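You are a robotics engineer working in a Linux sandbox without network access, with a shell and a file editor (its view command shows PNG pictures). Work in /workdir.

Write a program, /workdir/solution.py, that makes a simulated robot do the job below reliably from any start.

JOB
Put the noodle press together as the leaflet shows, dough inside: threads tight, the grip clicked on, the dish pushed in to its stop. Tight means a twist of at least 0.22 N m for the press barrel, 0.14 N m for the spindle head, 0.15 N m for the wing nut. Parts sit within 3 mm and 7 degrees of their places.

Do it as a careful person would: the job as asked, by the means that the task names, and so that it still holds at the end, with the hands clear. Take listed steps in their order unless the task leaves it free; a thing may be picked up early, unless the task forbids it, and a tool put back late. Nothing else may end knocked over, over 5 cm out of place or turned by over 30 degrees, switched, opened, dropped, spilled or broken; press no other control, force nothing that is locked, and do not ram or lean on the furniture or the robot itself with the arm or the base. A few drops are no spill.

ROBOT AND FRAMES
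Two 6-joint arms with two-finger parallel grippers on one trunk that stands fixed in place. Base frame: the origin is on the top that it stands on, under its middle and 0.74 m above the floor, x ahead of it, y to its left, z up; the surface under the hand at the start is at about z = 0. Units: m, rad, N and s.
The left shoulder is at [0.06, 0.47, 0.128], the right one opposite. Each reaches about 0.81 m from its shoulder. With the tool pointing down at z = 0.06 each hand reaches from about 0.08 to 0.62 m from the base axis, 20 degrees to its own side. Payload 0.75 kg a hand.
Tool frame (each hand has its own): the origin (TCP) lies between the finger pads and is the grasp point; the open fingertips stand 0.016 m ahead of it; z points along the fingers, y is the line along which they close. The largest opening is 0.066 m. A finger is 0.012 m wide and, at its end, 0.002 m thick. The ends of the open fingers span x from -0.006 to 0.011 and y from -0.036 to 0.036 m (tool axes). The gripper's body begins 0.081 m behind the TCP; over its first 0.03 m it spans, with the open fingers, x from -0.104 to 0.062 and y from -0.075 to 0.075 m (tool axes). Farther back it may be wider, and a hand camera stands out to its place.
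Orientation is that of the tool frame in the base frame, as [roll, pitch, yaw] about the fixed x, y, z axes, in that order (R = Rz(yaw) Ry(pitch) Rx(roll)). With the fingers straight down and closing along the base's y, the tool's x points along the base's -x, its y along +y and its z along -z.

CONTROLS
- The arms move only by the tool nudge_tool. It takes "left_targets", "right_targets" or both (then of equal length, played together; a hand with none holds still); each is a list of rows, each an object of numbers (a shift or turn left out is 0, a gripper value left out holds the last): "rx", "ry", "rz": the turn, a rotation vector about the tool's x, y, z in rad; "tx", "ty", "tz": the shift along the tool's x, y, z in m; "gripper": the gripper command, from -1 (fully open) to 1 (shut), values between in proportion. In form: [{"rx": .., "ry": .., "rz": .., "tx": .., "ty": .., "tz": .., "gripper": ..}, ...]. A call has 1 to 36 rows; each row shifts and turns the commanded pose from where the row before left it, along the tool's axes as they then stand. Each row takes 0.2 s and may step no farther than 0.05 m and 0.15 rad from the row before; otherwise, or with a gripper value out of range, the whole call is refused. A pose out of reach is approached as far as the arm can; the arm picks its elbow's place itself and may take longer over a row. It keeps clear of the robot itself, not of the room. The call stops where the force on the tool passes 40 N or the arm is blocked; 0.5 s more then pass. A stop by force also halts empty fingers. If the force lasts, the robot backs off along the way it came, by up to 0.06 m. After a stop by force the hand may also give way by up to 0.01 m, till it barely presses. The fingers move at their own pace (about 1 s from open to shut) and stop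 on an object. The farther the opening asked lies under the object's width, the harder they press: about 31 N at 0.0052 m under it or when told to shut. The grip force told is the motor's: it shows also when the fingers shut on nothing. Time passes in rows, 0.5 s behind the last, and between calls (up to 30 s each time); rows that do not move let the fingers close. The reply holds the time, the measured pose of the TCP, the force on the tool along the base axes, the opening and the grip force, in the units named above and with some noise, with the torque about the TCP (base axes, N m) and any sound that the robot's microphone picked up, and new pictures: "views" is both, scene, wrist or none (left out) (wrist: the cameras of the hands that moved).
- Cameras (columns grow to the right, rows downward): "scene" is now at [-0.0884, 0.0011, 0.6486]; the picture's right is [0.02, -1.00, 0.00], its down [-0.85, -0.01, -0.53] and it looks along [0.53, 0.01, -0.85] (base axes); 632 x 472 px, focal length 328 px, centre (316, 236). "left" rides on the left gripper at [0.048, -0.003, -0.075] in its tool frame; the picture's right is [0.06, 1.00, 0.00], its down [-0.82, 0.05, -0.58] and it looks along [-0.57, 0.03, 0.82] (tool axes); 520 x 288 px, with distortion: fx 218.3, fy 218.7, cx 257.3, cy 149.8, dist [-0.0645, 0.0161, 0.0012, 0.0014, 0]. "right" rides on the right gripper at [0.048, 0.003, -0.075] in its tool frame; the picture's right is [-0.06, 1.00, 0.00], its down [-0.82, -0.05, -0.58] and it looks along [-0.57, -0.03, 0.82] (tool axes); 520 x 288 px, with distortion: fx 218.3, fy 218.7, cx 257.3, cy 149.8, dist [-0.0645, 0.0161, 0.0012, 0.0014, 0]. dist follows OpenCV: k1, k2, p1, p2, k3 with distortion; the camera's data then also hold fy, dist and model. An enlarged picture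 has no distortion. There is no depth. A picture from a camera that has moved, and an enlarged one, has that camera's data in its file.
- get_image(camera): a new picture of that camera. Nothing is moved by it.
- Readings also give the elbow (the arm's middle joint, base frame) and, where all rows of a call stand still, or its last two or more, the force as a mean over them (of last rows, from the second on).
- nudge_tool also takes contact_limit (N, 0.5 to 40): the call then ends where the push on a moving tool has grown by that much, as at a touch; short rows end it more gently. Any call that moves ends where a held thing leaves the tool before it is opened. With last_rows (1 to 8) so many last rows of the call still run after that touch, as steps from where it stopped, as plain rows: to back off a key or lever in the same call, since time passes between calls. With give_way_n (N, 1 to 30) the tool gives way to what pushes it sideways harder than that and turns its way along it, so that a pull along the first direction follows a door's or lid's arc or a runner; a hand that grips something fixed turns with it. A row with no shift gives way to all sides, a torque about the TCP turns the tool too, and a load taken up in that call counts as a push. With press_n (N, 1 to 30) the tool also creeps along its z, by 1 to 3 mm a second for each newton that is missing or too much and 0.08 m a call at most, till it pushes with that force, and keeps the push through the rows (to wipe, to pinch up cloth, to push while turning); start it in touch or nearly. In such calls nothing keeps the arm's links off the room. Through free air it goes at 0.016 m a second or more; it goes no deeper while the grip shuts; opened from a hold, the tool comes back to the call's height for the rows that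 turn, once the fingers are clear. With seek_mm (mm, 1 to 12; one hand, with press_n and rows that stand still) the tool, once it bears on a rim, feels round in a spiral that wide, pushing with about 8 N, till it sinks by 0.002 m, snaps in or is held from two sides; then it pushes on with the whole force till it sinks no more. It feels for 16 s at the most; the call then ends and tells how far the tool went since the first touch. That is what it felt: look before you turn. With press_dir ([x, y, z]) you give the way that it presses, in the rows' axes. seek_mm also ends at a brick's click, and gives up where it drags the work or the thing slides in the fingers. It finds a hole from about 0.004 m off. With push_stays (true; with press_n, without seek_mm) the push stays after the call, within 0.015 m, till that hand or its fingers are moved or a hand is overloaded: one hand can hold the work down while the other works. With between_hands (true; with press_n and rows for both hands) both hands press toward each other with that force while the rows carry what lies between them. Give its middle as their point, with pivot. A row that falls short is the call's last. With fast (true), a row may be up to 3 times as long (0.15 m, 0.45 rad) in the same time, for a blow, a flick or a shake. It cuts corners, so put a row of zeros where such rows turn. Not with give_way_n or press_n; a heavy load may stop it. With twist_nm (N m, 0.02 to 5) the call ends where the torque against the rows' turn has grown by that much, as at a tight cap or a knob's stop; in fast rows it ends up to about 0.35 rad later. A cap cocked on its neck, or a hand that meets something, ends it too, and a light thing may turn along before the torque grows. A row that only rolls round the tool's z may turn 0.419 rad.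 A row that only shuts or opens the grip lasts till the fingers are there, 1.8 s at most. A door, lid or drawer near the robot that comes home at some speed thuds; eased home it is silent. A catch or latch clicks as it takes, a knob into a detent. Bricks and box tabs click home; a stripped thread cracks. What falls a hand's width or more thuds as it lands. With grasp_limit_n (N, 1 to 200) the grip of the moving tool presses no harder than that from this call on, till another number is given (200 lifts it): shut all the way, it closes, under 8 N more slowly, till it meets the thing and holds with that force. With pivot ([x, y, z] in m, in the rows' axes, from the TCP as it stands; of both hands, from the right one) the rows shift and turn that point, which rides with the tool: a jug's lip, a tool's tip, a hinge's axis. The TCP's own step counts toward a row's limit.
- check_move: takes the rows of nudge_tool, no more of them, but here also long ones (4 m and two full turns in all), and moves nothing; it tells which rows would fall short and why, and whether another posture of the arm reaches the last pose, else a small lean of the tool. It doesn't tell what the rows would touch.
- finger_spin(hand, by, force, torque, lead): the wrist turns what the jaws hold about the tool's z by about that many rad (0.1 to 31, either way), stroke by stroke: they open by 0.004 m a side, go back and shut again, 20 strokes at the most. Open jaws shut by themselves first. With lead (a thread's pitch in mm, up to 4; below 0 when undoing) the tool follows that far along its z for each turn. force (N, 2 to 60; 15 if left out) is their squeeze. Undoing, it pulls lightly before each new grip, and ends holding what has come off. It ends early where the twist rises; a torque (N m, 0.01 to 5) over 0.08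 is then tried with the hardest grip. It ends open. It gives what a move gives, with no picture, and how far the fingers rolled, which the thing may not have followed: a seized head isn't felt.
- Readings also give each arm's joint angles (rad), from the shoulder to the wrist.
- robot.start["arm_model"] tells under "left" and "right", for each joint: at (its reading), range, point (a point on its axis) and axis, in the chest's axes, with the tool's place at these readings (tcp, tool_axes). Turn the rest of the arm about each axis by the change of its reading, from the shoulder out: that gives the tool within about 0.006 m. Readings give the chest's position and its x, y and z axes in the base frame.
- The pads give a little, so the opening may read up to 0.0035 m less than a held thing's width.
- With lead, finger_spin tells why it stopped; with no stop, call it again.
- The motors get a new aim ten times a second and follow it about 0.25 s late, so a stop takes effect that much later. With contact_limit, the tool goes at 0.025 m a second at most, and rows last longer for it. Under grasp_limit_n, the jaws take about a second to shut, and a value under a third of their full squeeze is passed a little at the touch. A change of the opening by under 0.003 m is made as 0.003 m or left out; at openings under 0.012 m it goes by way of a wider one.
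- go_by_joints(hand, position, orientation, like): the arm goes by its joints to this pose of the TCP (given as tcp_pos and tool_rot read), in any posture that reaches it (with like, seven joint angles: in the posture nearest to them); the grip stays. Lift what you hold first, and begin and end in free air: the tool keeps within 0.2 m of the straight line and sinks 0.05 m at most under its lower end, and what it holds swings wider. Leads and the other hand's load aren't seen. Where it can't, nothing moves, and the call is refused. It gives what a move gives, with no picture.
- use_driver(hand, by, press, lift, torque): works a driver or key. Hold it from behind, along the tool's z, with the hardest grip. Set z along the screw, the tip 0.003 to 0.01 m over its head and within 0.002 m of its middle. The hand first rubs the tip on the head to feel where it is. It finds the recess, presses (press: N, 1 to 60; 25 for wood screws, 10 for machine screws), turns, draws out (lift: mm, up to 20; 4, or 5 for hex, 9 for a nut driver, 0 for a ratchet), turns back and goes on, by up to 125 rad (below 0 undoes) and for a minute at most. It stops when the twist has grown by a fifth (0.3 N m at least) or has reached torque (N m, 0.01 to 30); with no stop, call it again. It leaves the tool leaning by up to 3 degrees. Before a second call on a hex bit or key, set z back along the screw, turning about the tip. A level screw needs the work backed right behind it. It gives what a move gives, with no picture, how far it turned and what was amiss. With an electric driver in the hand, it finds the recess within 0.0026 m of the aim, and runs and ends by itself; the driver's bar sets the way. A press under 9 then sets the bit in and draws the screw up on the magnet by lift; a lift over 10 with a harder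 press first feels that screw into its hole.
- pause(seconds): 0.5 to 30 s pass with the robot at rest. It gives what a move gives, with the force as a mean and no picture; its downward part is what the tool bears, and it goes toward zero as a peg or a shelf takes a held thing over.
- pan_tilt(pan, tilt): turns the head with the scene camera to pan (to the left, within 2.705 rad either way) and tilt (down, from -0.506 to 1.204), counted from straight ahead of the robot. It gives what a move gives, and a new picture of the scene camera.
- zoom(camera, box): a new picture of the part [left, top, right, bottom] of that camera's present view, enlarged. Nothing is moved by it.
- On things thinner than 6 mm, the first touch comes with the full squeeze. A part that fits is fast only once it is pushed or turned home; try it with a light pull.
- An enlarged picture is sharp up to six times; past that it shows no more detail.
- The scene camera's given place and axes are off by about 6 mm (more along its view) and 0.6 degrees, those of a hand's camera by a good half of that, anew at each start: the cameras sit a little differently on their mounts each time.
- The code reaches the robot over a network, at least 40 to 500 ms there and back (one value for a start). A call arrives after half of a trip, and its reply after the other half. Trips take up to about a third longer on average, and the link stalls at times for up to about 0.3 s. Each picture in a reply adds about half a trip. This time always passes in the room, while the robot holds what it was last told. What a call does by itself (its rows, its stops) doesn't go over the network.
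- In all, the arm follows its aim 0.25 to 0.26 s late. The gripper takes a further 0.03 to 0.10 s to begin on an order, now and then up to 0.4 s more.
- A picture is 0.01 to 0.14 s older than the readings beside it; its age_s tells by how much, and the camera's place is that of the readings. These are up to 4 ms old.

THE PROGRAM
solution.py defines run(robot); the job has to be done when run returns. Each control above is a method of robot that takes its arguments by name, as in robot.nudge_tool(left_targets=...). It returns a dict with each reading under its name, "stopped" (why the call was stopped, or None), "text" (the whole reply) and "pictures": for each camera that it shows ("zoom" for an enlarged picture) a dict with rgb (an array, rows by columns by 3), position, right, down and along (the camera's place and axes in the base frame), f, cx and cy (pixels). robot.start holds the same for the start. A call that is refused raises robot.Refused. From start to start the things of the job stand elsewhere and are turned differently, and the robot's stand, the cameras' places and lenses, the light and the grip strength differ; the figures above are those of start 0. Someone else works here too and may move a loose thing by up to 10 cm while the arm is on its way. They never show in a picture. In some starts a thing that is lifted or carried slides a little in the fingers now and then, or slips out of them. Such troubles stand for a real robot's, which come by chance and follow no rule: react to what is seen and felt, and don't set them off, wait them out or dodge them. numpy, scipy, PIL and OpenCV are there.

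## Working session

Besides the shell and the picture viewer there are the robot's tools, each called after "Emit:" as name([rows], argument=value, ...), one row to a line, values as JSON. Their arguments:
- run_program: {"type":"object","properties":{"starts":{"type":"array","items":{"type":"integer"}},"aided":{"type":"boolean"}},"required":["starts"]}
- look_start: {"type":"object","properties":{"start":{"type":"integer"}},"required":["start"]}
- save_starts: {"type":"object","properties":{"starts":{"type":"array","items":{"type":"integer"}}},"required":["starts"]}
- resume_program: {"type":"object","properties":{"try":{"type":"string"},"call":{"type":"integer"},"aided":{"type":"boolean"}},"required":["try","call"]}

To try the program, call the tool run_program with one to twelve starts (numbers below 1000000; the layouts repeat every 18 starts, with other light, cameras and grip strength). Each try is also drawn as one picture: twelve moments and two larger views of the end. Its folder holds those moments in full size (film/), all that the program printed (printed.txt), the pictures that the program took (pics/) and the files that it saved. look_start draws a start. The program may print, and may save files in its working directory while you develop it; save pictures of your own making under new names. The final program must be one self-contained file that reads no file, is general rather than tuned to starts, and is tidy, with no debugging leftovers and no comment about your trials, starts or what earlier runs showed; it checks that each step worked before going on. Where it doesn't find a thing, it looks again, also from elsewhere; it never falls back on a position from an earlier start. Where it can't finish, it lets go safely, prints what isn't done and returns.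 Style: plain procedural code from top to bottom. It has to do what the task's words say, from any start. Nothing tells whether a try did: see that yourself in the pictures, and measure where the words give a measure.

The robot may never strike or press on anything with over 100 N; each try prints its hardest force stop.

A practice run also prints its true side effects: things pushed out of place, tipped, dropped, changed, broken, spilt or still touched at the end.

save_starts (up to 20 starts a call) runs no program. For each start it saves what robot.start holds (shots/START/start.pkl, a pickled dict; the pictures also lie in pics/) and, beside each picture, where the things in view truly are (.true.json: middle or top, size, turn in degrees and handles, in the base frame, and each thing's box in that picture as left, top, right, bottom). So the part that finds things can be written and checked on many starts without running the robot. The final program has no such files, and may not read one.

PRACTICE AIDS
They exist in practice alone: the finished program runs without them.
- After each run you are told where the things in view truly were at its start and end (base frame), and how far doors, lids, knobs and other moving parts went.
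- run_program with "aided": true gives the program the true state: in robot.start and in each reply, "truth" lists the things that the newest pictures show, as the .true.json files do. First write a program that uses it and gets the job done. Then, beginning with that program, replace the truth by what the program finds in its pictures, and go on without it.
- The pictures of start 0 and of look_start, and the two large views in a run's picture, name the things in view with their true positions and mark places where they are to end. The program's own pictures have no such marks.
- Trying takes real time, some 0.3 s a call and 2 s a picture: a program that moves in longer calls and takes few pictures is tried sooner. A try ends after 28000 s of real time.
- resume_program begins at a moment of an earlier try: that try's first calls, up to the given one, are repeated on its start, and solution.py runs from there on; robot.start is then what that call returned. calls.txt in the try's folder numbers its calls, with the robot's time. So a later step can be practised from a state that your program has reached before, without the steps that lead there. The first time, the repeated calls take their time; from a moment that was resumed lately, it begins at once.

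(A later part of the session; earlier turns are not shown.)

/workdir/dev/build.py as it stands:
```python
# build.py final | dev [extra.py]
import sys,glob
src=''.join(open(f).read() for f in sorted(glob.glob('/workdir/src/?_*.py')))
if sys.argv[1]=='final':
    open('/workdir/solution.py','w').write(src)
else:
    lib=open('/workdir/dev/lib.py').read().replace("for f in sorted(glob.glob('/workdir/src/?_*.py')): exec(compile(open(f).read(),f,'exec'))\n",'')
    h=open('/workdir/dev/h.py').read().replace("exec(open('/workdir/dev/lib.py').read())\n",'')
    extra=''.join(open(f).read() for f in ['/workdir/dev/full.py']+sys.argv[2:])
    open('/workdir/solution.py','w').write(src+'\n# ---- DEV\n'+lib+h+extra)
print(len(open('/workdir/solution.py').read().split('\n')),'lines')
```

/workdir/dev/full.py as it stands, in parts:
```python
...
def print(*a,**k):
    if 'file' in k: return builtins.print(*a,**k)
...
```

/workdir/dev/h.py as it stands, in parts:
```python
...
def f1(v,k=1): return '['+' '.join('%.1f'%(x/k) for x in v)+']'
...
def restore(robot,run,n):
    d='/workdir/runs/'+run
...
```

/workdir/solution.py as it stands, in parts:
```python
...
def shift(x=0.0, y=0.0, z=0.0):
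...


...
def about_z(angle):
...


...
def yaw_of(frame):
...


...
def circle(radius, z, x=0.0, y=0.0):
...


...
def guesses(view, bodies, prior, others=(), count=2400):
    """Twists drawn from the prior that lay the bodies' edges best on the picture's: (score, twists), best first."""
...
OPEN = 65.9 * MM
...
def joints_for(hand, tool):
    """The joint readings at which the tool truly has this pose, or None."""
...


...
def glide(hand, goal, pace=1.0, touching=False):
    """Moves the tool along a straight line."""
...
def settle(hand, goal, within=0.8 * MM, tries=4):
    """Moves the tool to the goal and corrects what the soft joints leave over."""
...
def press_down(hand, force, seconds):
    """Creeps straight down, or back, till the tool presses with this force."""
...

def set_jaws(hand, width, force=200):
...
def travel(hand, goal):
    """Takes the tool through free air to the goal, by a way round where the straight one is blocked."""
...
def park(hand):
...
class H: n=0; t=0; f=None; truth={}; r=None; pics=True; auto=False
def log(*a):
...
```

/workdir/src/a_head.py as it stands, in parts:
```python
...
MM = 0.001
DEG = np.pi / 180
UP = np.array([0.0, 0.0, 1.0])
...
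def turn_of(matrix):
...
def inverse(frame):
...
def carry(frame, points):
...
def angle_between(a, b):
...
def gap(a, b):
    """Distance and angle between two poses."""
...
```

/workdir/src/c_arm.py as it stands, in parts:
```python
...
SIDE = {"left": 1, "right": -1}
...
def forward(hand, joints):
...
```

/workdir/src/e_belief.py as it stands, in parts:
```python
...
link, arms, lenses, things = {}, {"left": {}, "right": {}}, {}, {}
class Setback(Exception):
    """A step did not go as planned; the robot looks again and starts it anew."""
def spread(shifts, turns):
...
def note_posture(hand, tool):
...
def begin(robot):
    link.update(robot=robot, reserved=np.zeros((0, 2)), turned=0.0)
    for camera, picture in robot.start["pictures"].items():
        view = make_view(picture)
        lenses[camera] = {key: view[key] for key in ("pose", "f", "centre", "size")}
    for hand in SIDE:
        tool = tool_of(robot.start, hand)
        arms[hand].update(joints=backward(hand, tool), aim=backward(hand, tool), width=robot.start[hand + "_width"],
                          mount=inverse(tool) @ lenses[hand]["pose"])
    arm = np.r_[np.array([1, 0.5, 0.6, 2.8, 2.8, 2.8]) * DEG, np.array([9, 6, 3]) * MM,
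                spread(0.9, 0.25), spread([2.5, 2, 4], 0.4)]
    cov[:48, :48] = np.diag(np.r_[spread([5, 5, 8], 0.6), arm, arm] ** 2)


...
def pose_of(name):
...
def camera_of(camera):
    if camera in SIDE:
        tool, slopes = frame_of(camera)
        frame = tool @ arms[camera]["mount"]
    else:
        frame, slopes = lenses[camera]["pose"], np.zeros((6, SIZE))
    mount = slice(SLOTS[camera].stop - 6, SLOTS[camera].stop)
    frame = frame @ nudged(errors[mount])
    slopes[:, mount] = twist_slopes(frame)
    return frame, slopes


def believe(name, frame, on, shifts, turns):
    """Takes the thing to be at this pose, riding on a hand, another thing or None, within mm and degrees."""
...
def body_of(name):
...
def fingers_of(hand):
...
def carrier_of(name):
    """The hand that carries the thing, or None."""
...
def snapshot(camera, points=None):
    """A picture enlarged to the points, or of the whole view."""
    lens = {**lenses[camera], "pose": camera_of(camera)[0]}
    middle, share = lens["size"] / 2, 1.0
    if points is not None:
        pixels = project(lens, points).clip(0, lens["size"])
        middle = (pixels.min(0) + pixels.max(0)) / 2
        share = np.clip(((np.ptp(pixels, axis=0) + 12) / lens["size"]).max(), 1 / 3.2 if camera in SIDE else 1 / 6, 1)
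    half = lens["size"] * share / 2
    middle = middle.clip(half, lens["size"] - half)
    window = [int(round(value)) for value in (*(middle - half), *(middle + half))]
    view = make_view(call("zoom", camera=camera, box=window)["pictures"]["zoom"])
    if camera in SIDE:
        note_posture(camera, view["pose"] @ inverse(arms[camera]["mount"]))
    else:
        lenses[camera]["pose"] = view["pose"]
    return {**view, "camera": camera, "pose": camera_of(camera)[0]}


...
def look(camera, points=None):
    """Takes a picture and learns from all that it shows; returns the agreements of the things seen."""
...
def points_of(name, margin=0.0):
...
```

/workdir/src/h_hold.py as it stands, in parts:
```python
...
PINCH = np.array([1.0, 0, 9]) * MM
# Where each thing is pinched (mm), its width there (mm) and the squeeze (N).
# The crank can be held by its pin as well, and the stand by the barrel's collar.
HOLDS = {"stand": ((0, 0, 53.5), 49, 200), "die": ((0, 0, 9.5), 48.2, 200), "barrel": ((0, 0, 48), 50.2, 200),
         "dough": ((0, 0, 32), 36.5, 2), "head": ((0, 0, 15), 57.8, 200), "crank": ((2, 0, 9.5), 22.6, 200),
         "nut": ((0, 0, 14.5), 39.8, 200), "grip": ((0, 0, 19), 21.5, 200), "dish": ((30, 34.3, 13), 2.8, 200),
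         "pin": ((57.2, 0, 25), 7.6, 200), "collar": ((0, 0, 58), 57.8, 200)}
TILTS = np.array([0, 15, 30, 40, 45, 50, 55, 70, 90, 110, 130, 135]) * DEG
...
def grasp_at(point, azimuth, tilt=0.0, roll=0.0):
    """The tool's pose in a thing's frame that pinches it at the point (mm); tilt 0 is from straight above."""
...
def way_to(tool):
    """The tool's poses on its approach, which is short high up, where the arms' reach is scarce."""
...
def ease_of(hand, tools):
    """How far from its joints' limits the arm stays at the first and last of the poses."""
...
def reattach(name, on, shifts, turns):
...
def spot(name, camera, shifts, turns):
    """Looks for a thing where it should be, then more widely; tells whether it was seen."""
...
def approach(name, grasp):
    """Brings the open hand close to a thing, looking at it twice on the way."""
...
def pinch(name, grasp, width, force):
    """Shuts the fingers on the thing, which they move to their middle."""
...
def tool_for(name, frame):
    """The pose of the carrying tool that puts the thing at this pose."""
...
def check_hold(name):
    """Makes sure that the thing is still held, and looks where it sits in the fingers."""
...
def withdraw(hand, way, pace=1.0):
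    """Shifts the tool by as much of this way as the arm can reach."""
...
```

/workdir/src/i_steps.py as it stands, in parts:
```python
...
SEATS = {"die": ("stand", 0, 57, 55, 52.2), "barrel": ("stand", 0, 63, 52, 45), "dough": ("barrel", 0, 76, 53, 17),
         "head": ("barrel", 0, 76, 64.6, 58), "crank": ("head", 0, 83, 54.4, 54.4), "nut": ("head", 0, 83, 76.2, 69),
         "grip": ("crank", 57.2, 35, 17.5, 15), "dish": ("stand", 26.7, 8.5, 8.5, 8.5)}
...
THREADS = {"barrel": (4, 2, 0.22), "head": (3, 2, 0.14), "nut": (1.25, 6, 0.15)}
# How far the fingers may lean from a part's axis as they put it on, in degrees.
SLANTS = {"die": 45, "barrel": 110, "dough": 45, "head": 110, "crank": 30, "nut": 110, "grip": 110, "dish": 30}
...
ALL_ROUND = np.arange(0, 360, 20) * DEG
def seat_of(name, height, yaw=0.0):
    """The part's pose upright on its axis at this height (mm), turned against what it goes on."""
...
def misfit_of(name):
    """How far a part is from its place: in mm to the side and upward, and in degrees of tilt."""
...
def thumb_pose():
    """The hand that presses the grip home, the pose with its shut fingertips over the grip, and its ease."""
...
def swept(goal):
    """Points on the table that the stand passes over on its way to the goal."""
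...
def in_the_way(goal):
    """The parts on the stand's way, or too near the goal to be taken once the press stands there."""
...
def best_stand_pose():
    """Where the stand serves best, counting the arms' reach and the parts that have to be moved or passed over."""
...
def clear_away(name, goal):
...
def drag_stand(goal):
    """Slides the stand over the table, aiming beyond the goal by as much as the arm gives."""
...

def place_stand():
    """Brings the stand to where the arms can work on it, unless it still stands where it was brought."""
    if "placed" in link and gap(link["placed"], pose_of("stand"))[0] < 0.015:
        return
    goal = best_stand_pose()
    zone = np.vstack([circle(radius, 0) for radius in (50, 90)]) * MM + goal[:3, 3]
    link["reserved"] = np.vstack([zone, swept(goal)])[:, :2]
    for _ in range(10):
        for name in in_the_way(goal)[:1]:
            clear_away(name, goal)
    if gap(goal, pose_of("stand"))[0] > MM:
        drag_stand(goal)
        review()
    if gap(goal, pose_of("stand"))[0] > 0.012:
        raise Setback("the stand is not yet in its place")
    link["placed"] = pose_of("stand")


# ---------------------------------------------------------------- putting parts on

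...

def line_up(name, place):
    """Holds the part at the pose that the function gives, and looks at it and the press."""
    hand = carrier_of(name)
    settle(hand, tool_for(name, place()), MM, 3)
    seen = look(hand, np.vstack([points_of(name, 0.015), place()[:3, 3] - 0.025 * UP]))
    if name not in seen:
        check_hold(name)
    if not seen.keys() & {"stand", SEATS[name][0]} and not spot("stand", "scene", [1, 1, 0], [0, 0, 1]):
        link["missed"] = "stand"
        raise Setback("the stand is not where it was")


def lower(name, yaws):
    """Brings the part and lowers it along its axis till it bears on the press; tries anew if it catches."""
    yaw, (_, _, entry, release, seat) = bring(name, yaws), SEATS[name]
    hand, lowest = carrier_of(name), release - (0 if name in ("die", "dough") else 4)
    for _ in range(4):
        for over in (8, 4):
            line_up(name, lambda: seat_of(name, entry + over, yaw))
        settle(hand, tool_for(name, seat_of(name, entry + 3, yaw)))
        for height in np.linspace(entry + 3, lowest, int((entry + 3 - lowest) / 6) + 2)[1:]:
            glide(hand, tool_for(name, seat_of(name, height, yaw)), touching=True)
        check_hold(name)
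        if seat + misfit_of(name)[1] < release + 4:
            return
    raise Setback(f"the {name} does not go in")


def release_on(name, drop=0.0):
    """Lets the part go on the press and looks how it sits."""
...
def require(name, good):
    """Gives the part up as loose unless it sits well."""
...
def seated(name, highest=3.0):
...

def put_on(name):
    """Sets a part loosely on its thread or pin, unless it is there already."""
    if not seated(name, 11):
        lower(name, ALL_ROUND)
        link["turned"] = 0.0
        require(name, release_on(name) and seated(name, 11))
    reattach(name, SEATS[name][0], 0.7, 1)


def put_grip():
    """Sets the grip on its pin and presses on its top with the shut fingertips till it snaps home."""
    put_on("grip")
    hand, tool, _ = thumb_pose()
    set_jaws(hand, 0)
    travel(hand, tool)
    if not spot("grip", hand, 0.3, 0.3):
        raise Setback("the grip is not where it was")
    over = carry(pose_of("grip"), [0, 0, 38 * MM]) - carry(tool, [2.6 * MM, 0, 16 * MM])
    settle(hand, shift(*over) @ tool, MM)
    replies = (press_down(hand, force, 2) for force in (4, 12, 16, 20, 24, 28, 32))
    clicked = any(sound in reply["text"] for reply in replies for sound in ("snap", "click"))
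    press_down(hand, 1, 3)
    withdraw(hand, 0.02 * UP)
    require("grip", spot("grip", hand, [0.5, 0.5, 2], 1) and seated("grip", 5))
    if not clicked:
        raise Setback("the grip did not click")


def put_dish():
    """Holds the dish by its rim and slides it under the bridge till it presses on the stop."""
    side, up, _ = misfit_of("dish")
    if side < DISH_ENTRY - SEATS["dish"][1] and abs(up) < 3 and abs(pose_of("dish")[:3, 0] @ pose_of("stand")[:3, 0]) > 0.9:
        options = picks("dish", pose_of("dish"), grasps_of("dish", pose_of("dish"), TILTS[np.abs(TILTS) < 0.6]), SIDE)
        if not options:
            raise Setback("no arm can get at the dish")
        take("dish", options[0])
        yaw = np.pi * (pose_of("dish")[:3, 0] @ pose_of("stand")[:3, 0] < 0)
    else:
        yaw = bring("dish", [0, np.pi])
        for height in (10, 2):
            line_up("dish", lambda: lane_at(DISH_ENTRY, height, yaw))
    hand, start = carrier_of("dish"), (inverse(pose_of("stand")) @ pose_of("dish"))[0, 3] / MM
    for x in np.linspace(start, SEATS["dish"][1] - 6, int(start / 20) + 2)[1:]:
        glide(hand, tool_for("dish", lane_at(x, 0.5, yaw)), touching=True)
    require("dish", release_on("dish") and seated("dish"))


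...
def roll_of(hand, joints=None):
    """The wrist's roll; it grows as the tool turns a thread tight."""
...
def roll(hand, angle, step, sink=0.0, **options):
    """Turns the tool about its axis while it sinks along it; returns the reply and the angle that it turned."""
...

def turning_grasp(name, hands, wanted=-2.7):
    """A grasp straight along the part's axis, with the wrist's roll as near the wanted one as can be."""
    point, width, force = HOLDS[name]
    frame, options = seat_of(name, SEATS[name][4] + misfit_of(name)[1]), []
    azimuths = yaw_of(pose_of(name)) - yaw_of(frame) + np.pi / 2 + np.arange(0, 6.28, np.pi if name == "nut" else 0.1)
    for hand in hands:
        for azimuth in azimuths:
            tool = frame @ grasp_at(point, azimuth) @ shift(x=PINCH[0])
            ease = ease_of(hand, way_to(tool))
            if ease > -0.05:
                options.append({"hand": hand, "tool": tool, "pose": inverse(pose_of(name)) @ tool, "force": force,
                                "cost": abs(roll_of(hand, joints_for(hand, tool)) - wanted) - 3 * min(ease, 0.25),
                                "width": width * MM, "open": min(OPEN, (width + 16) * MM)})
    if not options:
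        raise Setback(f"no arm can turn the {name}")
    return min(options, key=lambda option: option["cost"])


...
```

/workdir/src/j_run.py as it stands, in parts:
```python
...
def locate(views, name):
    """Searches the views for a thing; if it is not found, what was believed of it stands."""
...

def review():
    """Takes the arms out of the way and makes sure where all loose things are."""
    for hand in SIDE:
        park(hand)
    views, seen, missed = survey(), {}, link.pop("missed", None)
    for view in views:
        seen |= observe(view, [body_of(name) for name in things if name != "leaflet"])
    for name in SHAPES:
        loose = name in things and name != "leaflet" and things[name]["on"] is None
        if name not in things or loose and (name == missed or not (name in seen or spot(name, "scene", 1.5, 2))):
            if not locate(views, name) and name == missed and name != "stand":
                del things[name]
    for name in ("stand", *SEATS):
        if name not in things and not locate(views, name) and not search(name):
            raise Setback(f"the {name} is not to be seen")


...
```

```bash
cd /workdir && cat dev/replay.py | head -40; cat > /tmp/r1.py <<'E'
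import sys; sys.path.insert(0,'/workdir/dev')
exec(open('/workdir/dev/replay.py').read())
for n in list(range(356,382)):
    try: restore(None,'035_start3',n)
    except Exception as e: continue
    L=inverse(pose_of('head'))@pose_of('nut'); w=(pose_of('nut')[:3,3]-carry(pose_of('head'),[0,0,0.083]))/MM
    print(n,f1(w),'tilt %.1f'%(angle_between(L[:3,2],UP)/DEG), 'lag',f1((arms['right']['aim']-arms['right']['joints'])*1000))
E
python /tmp/r1.py
```

```text
exec(open('/workdir/dev/h.py').read())
import json
H.f=sys.stdout; H.pics=False
def picture(f):
    j=json.load(open(f[:-4]+'.json')); j['rgb']=np.array(Image.open(f).convert('RGB')); return j
def view_from(f,camera):
    v=make_view(picture(f)); v['camera']=camera; v['pose']=camera_of(camera)[0]; return v
def view_of(run,n,camera):
    """the n-th call of a run, a zoom"""
    calls=[l.split() for l in open(f'/workdir/runs/{run}/calls.txt')]
    k=sum(c[3]=='zoom' for c in calls if int(c[0])<=n)
    assert calls[n-1][3]=='zoom'
    return view_from(sorted(glob.glob(f'/workdir/runs/{run}/pics/*_zoom.png'),key=lambda f:int(f.split('/')[-1].split('_')[0]))[k-1],camera)
356 [0.4 -0.8 -1.2] tilt 1.1 lag [5.0 -12.1 3.2 4.1 -0.9 2.2]
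357 [0.1 -1.7 4.9] tilt 0.4 lag [3.6 -10.1 -9.8 -0.2 2.1 -3.6]
358 [-0.4 -0.4 6.7] tilt 0.2 lag [3.0 -9.1 -9.8 -2.7 2.4 1.0]
359 [-1.8 1.3 6.1] tilt 0.3 lag [-0.9 -15.3 -2.8 -6.3 1.0 1.0]
360 [-0.6 0.8 3.8] tilt 0.3 lag [-4.4 9.6 7.8 -2.1 2.4 1.5]
361 [-2.1 2.1 2.3] tilt 0.3 lag [-8.3 3.3 13.1 -6.9 0.1 2.1]
362 [0.0 -0.7 3.1] tilt 0.1 lag [-4.6 -9.1 8.0 -4.2 1.1 3.6]
363 [-0.0 0.4 -0.1] tilt 0.2 lag [-4.2 10.9 10.6 -4.8 2.5 12.9]
364 [-0.0 0.7 -0.3] tilt 0.7 lag [-4.5 15.8 13.2 0.5 -2.6 14.2]
365 [0.1 1.3 -0.4] tilt 1.7 lag [-3.8 18.7 13.0 18.9 -15.1 7.4]
366 [-1.6 2.7 -0.9] tilt 1.8 lag [-8.5 13.3 18.4 15.1 -17.2 7.3]
367 [0.1 0.4 6.3] tilt 0.5 lag [-4.0 -12.1 -8.7 4.2 -2.4 -5.4]
368 [0.5 0.4 7.1] tilt 0.2 lag [-3.4 -11.2 -4.9 -0.5 -1.7 -2.6]
369 [-1.1 2.0 6.6] tilt 0.6 lag [-7.6 -15.6 1.1 -4.9 -2.9 -1.9]
370 [0.6 -0.2 5.1] tilt 0.0 lag [-4.0 10.0 9.8 -4.2 1.1 5.4]
371 [-0.8 1.5 4.2] tilt 0.0 lag [-7.6 4.4 15.7 -6.8 -0.3 5.6]
372 [0.1 -0.0 3.5] tilt 0.0 lag [-3.9 -8.5 7.8 -3.6 -0.7 4.8]
373 [0.3 -0.3 -1.0] tilt 0.2 lag [-3.4 9.8 7.8 -3.6 0.4 6.4]
374 [0.6 -0.3 -1.3] tilt 0.7 lag [-3.0 14.4 10.7 -0.2 -6.0 10.3]
375 [1.2 -0.3 -1.6] tilt 1.5 lag [-0.6 19.9 9.6 10.5 -14.3 3.9]
376 [-0.9 0.9 -2.2] tilt 0.9 lag [-4.4 14.4 14.8 8.2 -15.8 4.1]
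377 [0.6 -0.4 7.8] tilt 0.1 lag [-3.3 -8.9 -9.6 -2.5 2.4 -5.3]
378 [-0.8 1.4 7.3] tilt 0.6 lag [-6.8 -13.4 -3.8 -5.0 2.6 -5.2]
379 [0.6 -0.4 3.8] tilt 0.3 lag [-3.2 9.7 6.2 -0.9 1.7 3.5]
380 [-0.8 1.3 2.8] tilt 0.2 lag [-6.9 5.0 10.1 -1.9 1.6 1.7]
381 [-1.0 1.6 2.8] tilt 0.2 lag [-6.9 5.0 10.1 -1.9 1.6 1.7]
```

```bash
cd /workdir && cat > /tmp/r2.py <<'E'
import sys; sys.path.insert(0,'/workdir/dev')
exec(open('/workdir/dev/replay.py').read())
for run in ('035_start2','035_start3','035_start4','035_start5'):
    calls=[l.split() for l in open(f'/workdir/runs/{run}/calls.txt')]
    out={'left':[],'right':[]}
    for n in range(20,len(calls)-1):
        if calls[n-1][3]=='zoom' and calls[n-2][3]=='nudge_tool':
            try:
                restore(None,run,n-1); a={h:forward(h,arms[h]['joints']) for h in SIDE}
                restore(None,run,n); b={h:forward(h,arms[h]['joints']) for h in SIDE}
            except Exception: continue
            for h in SIDE:
                d=inverse(a[h])@b[h]
                if gap(a[h],b[h])[0]>1e-7: out[h].append(np.r_[d[:3,3]/MM,turn_of(d)/DEG])
    for h in SIDE:
        o=np.array(out[h]); print(run,h,len(o),'mean',np.round(np.median(o,0),2),'sd',np.round(o.std(0),2))
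E
python /tmp/r2.py; head -5 runs/035_start3/calls.txt | cut -c1-200; cat runs/035_start3/pics/$(ls runs/035_start3/pics | grep zoom.json | sed -n 30p); cat start0/pics/000_right.json
```

```text
035_start2 left 76 mean [-0.64  0.73 -0.15 -0.03 -0.05  0.  ] sd [0.5  0.53 0.29 0.09 0.08 0.04]
035_start2 right 12 mean [ 0.06  0.79 -0.71 -0.01 -0.02  0.  ] sd [0.22 0.43 0.57 0.07 0.03 0.04]
035_start3 left 57 mean [-0.32 -1.63  0.11  0.05  0.01  0.03] sd [0.57 0.67 0.35 0.06 0.05 0.04]
035_start3 right 69 mean [-0.01 -0.77 -0.21  0.03 -0.06  0.02] sd [1.   0.85 0.38 0.05 0.04 0.05]
035_start4 left 35 mean [-0.13 -0.23 -0.39 -0.    0.01  0.07] sd [0.57 0.46 0.47 0.05 0.07 0.05]
035_start4 right 53 mean [ 0.45 -0.8  -0.15  0.04 -0.01 -0.01] sd [0.79 0.64 0.29 0.05 0.05 0.05]
035_start5 left 35 mean [ 0.59 -0.86 -0.1   0.04 -0.08  0.02] sd [0.6  0.64 0.38 0.11 0.11 0.07]
035_start5 right 63 mean [ 1.78 -0.2   0.17  0.24 -0.02 -0.03] sd [0.82 0.88 0.28 0.09 0.12 0.04]
1 1.3 s pan_tilt
2 6.5 s nudge_tool
3 9.9 s nudge_tool
4 10.2 s zoom
5 10.6 s zoom
{"position": [0.1964, -0.0529, 0.1909], "right": [-0.8346, 0.5506, -0.016], "down": [0.4252, 0.6626, 0.6166], "along": [0.3501, 0.5078, -0.7872], "f": 331.4, "cx": 215.0, "cy": 242.2, "age_s": 0.05}{"position": [0.2757, -0.1397, 0.3347], "right": [0.0538, 0.9984, -0.0176], "down": [0.8229, -0.0344, 0.567], "along": [0.5655, -0.045, -0.8235], "f": 218.3, "cx": 257.3, "cy": 149.8, "fy": 218.7, "dist": [-0.0645, 0.0161, 0.0012, 0.0014, 0], "model": "radial", "age_s": 0.044}
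```

```bash
cd /workdir && cat > /tmp/r2.py <<'E'
import sys; sys.path.insert(0,'/workdir/dev')
exec(open('/workdir/dev/replay.py').read())
for run in ('035_start2','035_start3','035_start4','035_start5'):
    calls=[l.split() for l in open(f'/workdir/runs/{run}/calls.txt')]
    out={'left':[],'right':[]}
    for n in range(20,len(calls)-1):
        if calls[n-1][3]=='zoom' and calls[n-2][3]=='nudge_tool':
            try:
                restore(None,run,n-1); a={h:forward(h,arms[h]['joints']) for h in SIDE}; ja={h:arms[h]['joints'] for h in SIDE}; lag={h:arms[h]['aim']-arms[h]['joints'] for h in SIDE}
                restore(None,run,n); b={h:forward(h,arms[h]['joints']) for h in SIDE}
            except Exception: continue
            for h in SIDE:
                if gap(a[h],b[h])[0]>1e-7: out[h].append((a[h],b[h],arms[h]['joints']-ja[h],lag[h],ja[h]))
    for h in SIDE:
        o=out[h]
        A=np.vstack([np.c_[a[:3,:3],np.eye(3)] for a,b,*_ in o]); y=np.hstack([(b-a)[:3,3]/MM for a,b,*_ in o])
        x=np.linalg.lstsq(A,y,rcond=None)[0]; x1=np.linalg.lstsq(A[:,:3],y,rcond=None)[0]
        dj=np.array([e[2] for e in o])*1000; lg=np.array([e[3] for e in o])*1000
        print(run,h,len(o),'m',np.round(x[:3],2),'b',np.round(x[3:],2),'res %.2f'%(y-A@x).std(),'tool only %.2f'%(y-A[:,:3]@x1).std(),'dj',np.round(dj.mean(0),1),np.round(dj.std(0),1))
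E
python /tmp/r2.py
```

```text
035_start2 left 76 m [-0.65  0.45 -0.4 ] b [-0.48 -0.45 -0.21] res 0.27 tool only 0.35 dj [ 1.2  0.5 -1.2  1.4  1.4  1.1] [1.3 1.7 2.7 1.1 1.7 1.4]
035_start2 right 12 m [-0.45  0.52 -1.07] b [-0.35 -0.54 -0.55] res 0.22 tool only 0.34 dj [-0.5 -1.9  2.6  0.6  2.5 -1.1] [1.4 1.9 4.2 0.8 1.  1.4]
035_start3 left 57 m [ 0.08 -1.32 -0.23] b [-0.07  0.88 -0.41] res 0.23 tool only 0.49 dj [-1.2 -3.1  5.7 -0.3 -2.1 -1.4] [1.9 3.3 5.3 1.2 2.1 2.2]
035_start3 right 69 m [ 0.11 -1.11 -1.23] b [ 0.06  1.25 -1.11] res 0.23 tool only 0.77 dj [ 1.4  3.  -3.8 -0.6  1.6  2. ] [2.1 2.8 4.4 2.7 2.  2.9]
035_start4 left 35 m [-0.35 -0.53 -0.44] b [-0.03  0.69 -0.33] res 0.27 tool only 0.49 dj [-0.6 -1.6  2.7 -0.2  0.2 -2.1] [1.  1.9 3.3 0.8 1.4 1.8]
035_start4 right 53 m [ 0.01 -1.15 -0.97] b [-0.04  1.01 -0.88] res 0.21 tool only 0.56 dj [ 1.4  1.8 -2.7 -0.   0.9  1.3] [1.5 2.1 3.6 1.  1.4 2. ]
035_start5 left 35 m [ 0.76 -0.47 -0.21] b [ 0.63  0.62 -0.35] res 0.16 tool only 0.44 dj [-1.7  1.  -2.1 -1.6  3.3 -0.5] [1.1 2.7 4.5 2.4 3.1 2.8]
035_start5 right 63 m [ 1.09 -0.61 -0.85] b [ 0.95  0.72 -1.07] res 0.18 tool only 0.55 dj [-0.9  4.7 -6.2  3.2  1.3 -2.3] [2.1 3.8 6.4 3.2 4.1 3.8]
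```

```bash
cd /workdir && mkdir -p old/src4 && cp src/*.py old/src4/ && cat > /tmp/e1.py <<'E'
import re
def sub(f,a,b):
    p='/workdir/src/'+f; s=open(p).read(); assert s.count(a)==1,(f,a,s.count(a)); open(p,'w').write(s.replace(a,b))
def between(f,a,b,new):
    p='/workdir/src/'+f; s=open(p).read(); i=s.index(a); j=s.index(b,i+1) if b else len(s); open(p,'w').write(s[:i]+new+s[j:])
E
cp /tmp/e1.py dev/ed.py; cat > /tmp/e2.py <<'E'
exec(open('/workdir/dev/ed.py').read())
sub('e_belief.py','''    if camera in SIDE:
        note_posture(camera, view["pose"] @ inverse(arms[camera]["mount"]))
    else:
        lenses[camera]["pose"] = view["pose"]
''','''    lenses[camera]["pose"] = view["pose"]
''')
sub('e_belief.py','turned=0.0)','turned=0.0, clicked=False)')
sub('h_hold.py','''# The crank can be held by its pin as well, and the stand by the barrel's collar.''','''# The crank can be held by its pin as well, the nut by its hub, and the stand by the barrel's collar.''')
sub('h_hold.py','''"pin": ((57.2, 0, 25), 7.6, 200), "collar"''','''"pin": ((57.2, 0, 25), 7.6, 200), "hub": ((0, 0, 12), 16.8, 200), "collar"''')
between('i_steps.py','def place_stand():','# ---------------------------------------------------------------- putting parts on','''def place_stand():
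    """Brings the stand to where the arms can work on it, unless it still stands where it was brought."""
    for _ in range(4):
        if "placed" in link and gap(link["placed"], pose_of("stand"))[0] < 0.012:
            return
        goal = best_stand_pose()
        zone = np.vstack([circle(radius, 0) for radius in (50, 90)]) * MM + goal[:3, 3]
        link["reserved"] = np.vstack([zone, swept(goal)])[:, :2]
        for _ in range(10):
            for name in in_the_way(goal)[:1]:
                clear_away(name, goal)
        if gap(goal, pose_of("stand"))[0] > 2 * MM:
            drag_stand(goal)
            review()
        link["placed"] = goal
    raise Setback("the stand does not get to its place")


''')
between('i_steps.py','def line_up(','def lower(','''def line_up(name, place):
    """Holds the part at the pose that the function gives, and looks at it and the press."""
    hand, base = carrier_of(name), SEATS[name][0]
    press = {"stand"} | {other for other in things if things[other]["on"] in things}
    settle(hand, tool_for(name, place()), MM, 3)
    seen = look(hand, np.vstack([points_of(name, 0.015), place()[:3, 3] - 0.025 * UP]))
    if name not in seen:
        check_hold(name)
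    if base == "crank" and base not in seen:
        spot(base, hand, 0.5, 2)
    if not press & seen.keys() and not press & look("scene", points_of("stand", 0.05)).keys():
        link["missed"] = "stand"
        raise Setback("the stand is not where it was")


''')
between('i_steps.py','def put_on(','def put_dish(','''def put_on(name):
    """Sets a part loosely on its thread or pin, unless it is there already."""
    if things[name]["on"] is None and not seated(name, 11):
        lower(name, ALL_ROUND)
        link["turned"] = 0.0
        require(name, release_on(name) and seated(name, 11))
    reattach(name, SEATS[name][0], 0.7, 1)


def press_grip():
    """Presses on the grip's top with the shut fingertips, harder and harder till it snaps home."""
    hand, tool, _ = thumb_pose()
    set_jaws(hand, 0)
    travel(hand, tool)
    if not spot("grip", hand, 0.3, 0.3):
        link["missed"] = "grip"
        raise Setback("the grip is not where it was")
    over = carry(pose_of("grip"), [0, 0, 38 * MM]) - carry(tool, [2.6 * MM, 0, 16 * MM])
    settle(hand, shift(*over) @ tool, MM)
    replies = (press_down(hand, force, 2) for force in (4, 12, 16, 20, 24, 27, 30))
    link["clicked"] = any(sound in reply["text"] for reply in replies for sound in ("snap", "click"))
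    press_down(hand, 1, 4)
    withdraw(hand, 0.03 * UP)
    park(hand)


def put_grip():
    put_on("grip")
    if not link["clicked"]:
        press_grip()
    if not (spot("grip", "scene", [0.5, 0.5, 2], 1) and seated("grip")):
        link["missed"] = "grip"
        raise Setback("the grip does not sit in its place")
    if not link["clicked"]:
        raise Setback("the grip did not click")


''')
between('i_steps.py','def turning_grasp(',None,'''def twist_in(reply, hand):
    """The twist with which the wrist turns a thread, less its own friction."""
    return reply[hand + "_wrist_torque"][2] - WRIST_FRICTION


def on_axis(name):
    """The part's pose at its present height and turn, but upright on its axis."""
    yaw = yaw_of(pose_of(name)) - yaw_of(pose_of(SEATS[name][0]))
    return seat_of(name, SEATS[name][4] + max(0, misfit_of(name)[1]), yaw)


def turning_grasp(name, hands, wanted=-2.7):
    """A grasp along the part's axis, with the wrist's roll near the wanted one; on the nut just behind its wings."""
    point, width, force = HOLDS["hub" if name == "nut" else name]
    azimuths = np.array([-18, -9, 0, 162, 171, 180]) * DEG if name == "nut" else np.arange(0, 6.28, 0.1)
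    options = []
    for hand in hands:
        for azimuth in azimuths:
            tool = on_axis(name) @ grasp_at(point, azimuth) @ shift(x=PINCH[0])
            ease = ease_of(hand, way_to(tool))
            if ease > -0.05:
                options.append({"hand": hand, "tool": tool, "pose": inverse(pose_of(name)) @ tool, "force": force,
                                "cost": abs(roll_of(hand, joints_for(hand, tool)) - wanted) - 3 * min(ease, 0.25),
                                "width": width * MM, "open": min(OPEN, (HOLDS[name][1] + 16) * MM)})
    if not options:
        raise Setback(f"no arm can turn the {name}")
    return min(options, key=lambda option: option["cost"])


def find_wings(camera):
    """Turns the nut's frame to its wings as the camera shows them."""
    view = snapshot(camera, points_of("nut", 0.02))
    wander, fingers = np.diag(spread(1.5, [0.5, 0.5, 4]) ** 2), fingers_of(camera) if camera in SIDE else []
    bodies = [{**body_of("nut"), "pose": on_axis("nut") @ about_z(yaw)} for yaw in np.arange(-90, 90, 10) * DEG]
    best = max(bodies, key=lambda body: guesses(view, [body], wander, fingers, 560)[0][0])
    believe("nut", best["pose"], "head", [0.7, 0.7, 1.5], [1, 1, 5])


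def tighten(hand, twist):
    """Turns on in small steps till the wrist bears this twist or turns freely; tells whether it came to the twist."""
    felt = []
    while len(felt) < 110 and roll_of(hand) < 2.95 and (len(felt) < 12 or max(felt[-8:]) > 0.05):
        felt.append(twist_in(roll(hand, 0.008, 1)[0], hand))
        if felt[-1] > twist:
            return True
    return False


def stroke(name, hand):
    """Turns the held part on as far as the wrist goes, slowly near the thread's end; tells whether it met a stop."""
    pitch, turns, _ = THREADS[name]
    while roll_of(hand) < 2.6:
        free = 2 * np.pi * turns - 0.9 - link["turned"]
        angle = min(2.75 - roll_of(hand), free if free > 0.2 else 1, 5)
        reply, done = roll(hand, angle, 0.15 if free > 0.2 else 0.03, angle * pitch * MM / (2 * np.pi), twist_nm=0.15)
        link["turned"] += done
        if reply["stopped"] or twist_in(reply, hand) > 0.12:
            return True
        if done < angle / 2:
            raise Setback(f"the {hand} wrist does not turn")
    return False


def screw(name):
    """Turns the part down its thread stroke by stroke, and tightens it."""
    _, turns, tight = THREADS[name]
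    grasp, margin = turning_grasp(name, SIDE), 2.0
    hand, base = grasp["hand"], SEATS[name][0]
    approach(name, grasp)
    for _ in range(2 * turns + 8):
        grasp = turning_grasp(name, [hand])
        back = roll_of(hand, joints_for(hand, grasp["tool"])) - roll_of(hand)
        if abs(back) > 0.3:
            roll(hand, back, 0.35)
        settle(hand, grasp["tool"], MM, 3)
        pinch(name, grasp, 0, grasp["force"])
        if link["turned"] < 3:
            glide(hand, shift(z=-3 * MM) @ pose_of(hand), touching=True)
        stopped = stroke(name, hand)
        cocked = stopped and link["turned"] < np.pi * turns and misfit_of(name)[1] > 3
        if cocked:
            link["turned"] = max(0, link["turned"] + roll(hand, max(-2.0, -2.8 - roll_of(hand)), 0.1)[1])
        firm = stopped and not cocked and tighten(hand, margin * tight)
        believe(name, on_axis(name), base, [0.5, 0.5, 1.5], [1, 1, 3])
        set_jaws(hand, grasp["open"])
        if name == "nut" and link["turned"] > 2 * np.pi * (turns - 0.5) or name == "nut" and stopped:
            find_wings(hand)
        if not spot(name, hand, [0.3, 0.3, 1], [0.5, 0.5, 2]):
            link["missed"] = name
            raise Setback(f"the {name} is not to be seen on its thread")
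        log("screw", name, round(link["turned"], 2), stopped, firm, f1(misfit_of(name)))
        if firm and seated(name):
            withdraw(hand, 0.03 * UP)
            return
        if stopped:
            margin = max(margin - 0.2, 1.5)
    raise Setback(f"the {name} does not get tight")


def screw_on(name):
    """Puts a part on its thread and screws it tight; the nut then draws the drooping crank level."""
    put_on(name)
    screw(name)
    if name == "nut":
        believe("crank", on_axis("crank") @ shift(z=-max(0, misfit_of("crank")[1]) * MM), "head", 0.5, [1, 1, 4])
''')
sub('i_steps.py','''# How far the fingers may lean''','''WRIST_FRICTION = 0.15
# How far the fingers may lean''')
sub('j_run.py','''    for name in ("stand", *SEATS):
        if name not in things''','''    if missed in things and things[missed]["on"]:
        review_mounted(views, missed)
    for name in ("stand", *SEATS):
        if name not in things''')
sub('j_run.py','''def review():''','''def review_mounted(views, name):
    """Looks again at a part that was missed on the press, and on the table if it does not show there."""
    frame, base = on_axis(name), SEATS[name][0]
    believe(name, frame, base, 1, 2)
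    if name == "nut":
        find_wings("scene")
    if not spot(name, "scene", 0.5, 1) and not locate(views, name):
        believe(name, frame, base, 1, 2)


def review():''')
E
python /tmp/e2.py && cat > dev/x_dish.py <<'E'
STEPS={"looking round": calibrate, "the dish": put_dish}
H.most=3
E
python dev/build.py dev dev/x_dish.py && python -c "import ast;ast.parse(open('/workdir/solution.py').read())"
```

```text
2227 lines
```

Emit:
run_program(starts=[6,7,8,9])

```text
start 6: the program ran to its end; ended at 326 s after 169 calls; force stops 0; side effects: none; picture: runs/036_start6/film.png
truly, at the start (base frame, m): noodle press stand middle [0.426, 0.102, 0.028], turned -89.0 degrees; noodle die middle [0.243, 0.321, 0.005], turned -81.0 degrees; dough roll middle [0.376, 0.227, 0.027], turned 51.0 degrees; crank middle [0.293, -0.059, 0.01], turned -174.0 degrees; noodle dish middle [0.286, -0.376, 0.018], turned 63.0 degrees; press barrel middle [0.352, 0.357, 0.046], turned 90.0 degrees; spindle head middle [0.437, 0.365, 0.037], turned 27.0 degrees; wing nut middle [0.228, -0.267, 0.008], turned -18.0 degrees; crank grip middle [0.524, -0.103, 0.011], turned -152.0 degrees; blue prep board middle [0.361, -0.236, 0.008], turned -93.0 degrees; noodle press leaflet middle [0.643, 0.075, 0.133], turned -90.0 degrees; beige prep board middle [0.412, 0.356, 0.004], turned -90.0 degrees
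truly, at the end (base frame, m): noodle press stand middle [0.253, 0.032, 0.028], turned -82.0 degrees; noodle die middle [0.243, 0.321, 0.005], turned -81.0 degrees; dough roll middle [0.376, 0.227, 0.027], turned 51.0 degrees; crank middle [0.381, -0.164, 0.018], turned 60.0 degrees; noodle dish middle [0.252, 0.033, 0.018], turned -82.0 degrees; press barrel middle [0.352, 0.357, 0.046], turned 90.0 degrees; spindle head middle [0.437, 0.365, 0.037], turned 27.0 degrees; wing nut middle [0.228, -0.267, 0.008], turned -18.0 degrees; crank grip middle [0.524, -0.103, 0.011], turned -152.0 degrees; napkin middle [0.393, 0.653, 0.019], its own corners [[0.388, 0.667, 0.001], [0.329, 0.582, 0.001], [0.484, 0.616, 0.001], [0.448, 0.78, -0.017]], 23% lying open; beige prep board middle [0.412, 0.356, 0.004], turned -90.0 degrees; blue prep board middle [0.361, -0.236, 0.008], turned -93.0 degrees
169 t326 The noodle press is put together.

start 7: the program ran to its end; ended at 233 s after 130 calls; force stops 0; side effects: none; picture: runs/036_start7/film.png
truly, at the start (base frame, m): noodle press stand middle [0.422, 0.043, 0.028], turned 112.0 degrees; noodle die middle [0.408, 0.181, 0.013], turned 78.0 degrees; dough roll middle [0.178, 0.179, 0.019], turned 123.0 degrees; crank middle [0.37, -0.449, 0.017], turned 137.0 degrees; noodle dish middle [0.481, -0.362, 0.018], turned -164.0 degrees; press barrel middle [0.374, 0.324, 0.036], turned -93.0 degrees; spindle head middle [0.455, 0.255, 0.049], turned 88.0 degrees; wing nut middle [0.339, -0.086, 0.009], turned -23.0 degrees; crank grip middle [0.498, -0.15, 0.019], turned -125.0 degrees; blue prep board middle [0.403, -0.273, 0.008], turned -89.0 degrees; beige prep board middle [0.407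, 0.302, 0.004], turned -92.0 degrees; noodle press leaflet middle [0.642, 0.012, 0.133], turned -90.0 degrees
truly, at the end (base frame, m): noodle press stand middle [0.214, 0.006, 0.028], turned 102.0 degrees; noodle die middle [0.408, 0.181, 0.013], turned 78.0 degrees; dough roll middle [0.178, 0.179, 0.019], turned 123.0 degrees; crank middle [0.37, -0.449, 0.017], turned 137.0 degrees; noodle dish middle [0.217, 0.008, 0.018], turned 102.0 degrees; press barrel middle [0.374, 0.324, 0.036], turned -93.0 degrees; spindle head middle [0.455, 0.255, 0.049], turned 88.0 degrees; wing nut middle [0.339, -0.086, 0.009], turned -23.0 degrees; crank grip middle [0.498, -0.15, 0.019], turned -125.0 degrees; napkin middle [0.394, 0.603, 0.019], its own corners [[0.389, 0.617, 0.001], [0.329, 0.532, 0.001], [0.484, 0.566, 0.001], [0.448, 0.73, -0.017]], 23% lying open; beige prep board middle [0.407, 0.302, 0.004], turned -92.0 degrees; blue prep board middle [0.403, -0.273, 0.008], turned -89.0 degrees
71 t135 the dish: stopped in row 6 (right hand): the held thing left the tool; the commanded pose is now the measured one
108 t193 the dish: the dish does not sit in its place: 3.1 mm aside, 2.2 mm up, 1.6 degrees
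130 t233 The noodle press is put together.

start 8: the program ran to its end; ended at 159 s after 87 calls; force stops 0; side effects: none; picture: runs/036_start8/film.png
truly, at the start (base frame, m): noodle press stand middle [0.321, 0.087, 0.028], turned -25.0 degrees; noodle die middle [0.352, 0.451, 0.013], turned 104.0 degrees; dough roll middle [0.361, 0.248, 0.027], turned -34.0 degrees; crank middle [0.128, -0.259, 0.025], turned 77.0 degrees; noodle dish middle [0.261, -0.342, 0.017], turned 151.0 degrees; press barrel middle [0.241, 0.338, 0.036], turned -146.0 degrees; spindle head middle [0.329, 0.343, 0.037], turned 78.0 degrees; wing nut middle [0.417, -0.174, 0.009], turned -104.0 degrees; crank grip middle [0.298, -0.101, 0.019], turned -157.0 degrees; blue prep board middle [0.239, -0.194, 0.008], turned -94.0 degrees; noodle press leaflet middle [0.542, 0.086, 0.133], turned -87.0 degrees; beige prep board middle [0.295, 0.357, 0.004], turned -89.0 degrees
truly, at the end (base frame, m): noodle press stand middle [0.213, 0.064, 0.028], turned -18.0 degrees; noodle die middle [0.352, 0.451, 0.013], turned 104.0 degrees; dough roll middle [0.361, 0.248, 0.027], turned -34.0 degrees; crank middle [0.128, -0.259, 0.025], turned 77.0 degrees; noodle dish middle [0.214, 0.062, 0.018], turned 162.0 degrees; press barrel middle [0.241, 0.338, 0.036], turned -146.0 degrees; spindle head middle [0.329, 0.343, 0.037], turned 78.0 degrees; wing nut middle [0.417, -0.174, 0.009], turned -104.0 degrees; crank grip middle [0.296, -0.095, 0.019], turned 121.0 degrees; napkin middle [0.293, 0.653, 0.019], its own corners [[0.288, 0.667, 0.001], [0.229, 0.582, 0.001], [0.384, 0.616, 0.001], [0.348, 0.78, -0.017]], 23% lying open; beige prep board middle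 [0.295, 0.357, 0.004], turned -89.0 degrees; blue prep board middle [0.239, -0.194, 0.008], turned -94.0 degrees
87 t159 The noodle press is put together.

start 9: the program ran to its end; ended at 194 s after 109 calls; force stops 0; side effects: none; picture: runs/036_start9/film.png
truly, at the start (base frame, m): noodle press stand middle [0.348, -0.025, 0.028], turned -90.0 degrees; noodle die middle [0.321, 0.083, 0.005], turned -90.0 degrees; dough roll middle [0.332, 0.363, 0.027], turned -136.0 degrees; crank middle [0.261, -0.123, 0.017], turned -172.0 degrees; noodle dish middle [0.402, -0.428, 0.018], turned -40.0 degrees; press barrel middle [0.288, 0.26, 0.046], turned 90.0 degrees; spindle head middle [0.387, 0.239, 0.037], turned 61.0 degrees; wing nut middle [0.195, -0.189, 0.009], turned 130.0 degrees; crank grip middle [0.366, -0.104, 0.011], turned -99.0 degrees; beige prep board middle [0.348, 0.26, 0.004], turned -90.0 degrees; noodle press leaflet middle [0.593, -0.025, 0.133], turned -90.0 degrees; blue prep board middle [0.359, -0.311, 0.008], turned -89.0 degrees
truly, at the end (base frame, m): noodle press stand middle [0.244, -0.029, 0.028], turned -101.0 degrees; noodle die middle [0.321, 0.083, 0.005], turned -90.0 degrees; dough roll middle [0.332, 0.363, 0.027], turned -136.0 degrees; crank middle [0.361, -0.236, 0.025], turned 120.0 degrees; noodle dish middle [0.242, -0.028, 0.018], turned -100.0 degrees; press barrel middle [0.288, 0.26, 0.046], turned 90.0 degrees; spindle head middle [0.387, 0.239, 0.037], turned 61.0 degrees; wing nut middle [0.195, -0.189, 0.009], turned 130.0 degrees; crank grip middle [0.358, -0.134, 0.011], turned 80.0 degrees; napkin middle [0.343, 0.553, 0.019], its own corners [[0.338, 0.567, 0.001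], [0.279, 0.482, 0.001], [0.434, 0.516, 0.001], [0.398, 0.68, -0.017]], 23% lying open; blue prep board middle [0.359, -0.311, 0.008], turned -89.0 degrees; beige prep board middle [0.348, 0.26, 0.004], turned -90.0 degrees
109 t194 The noodle press is put together.
```

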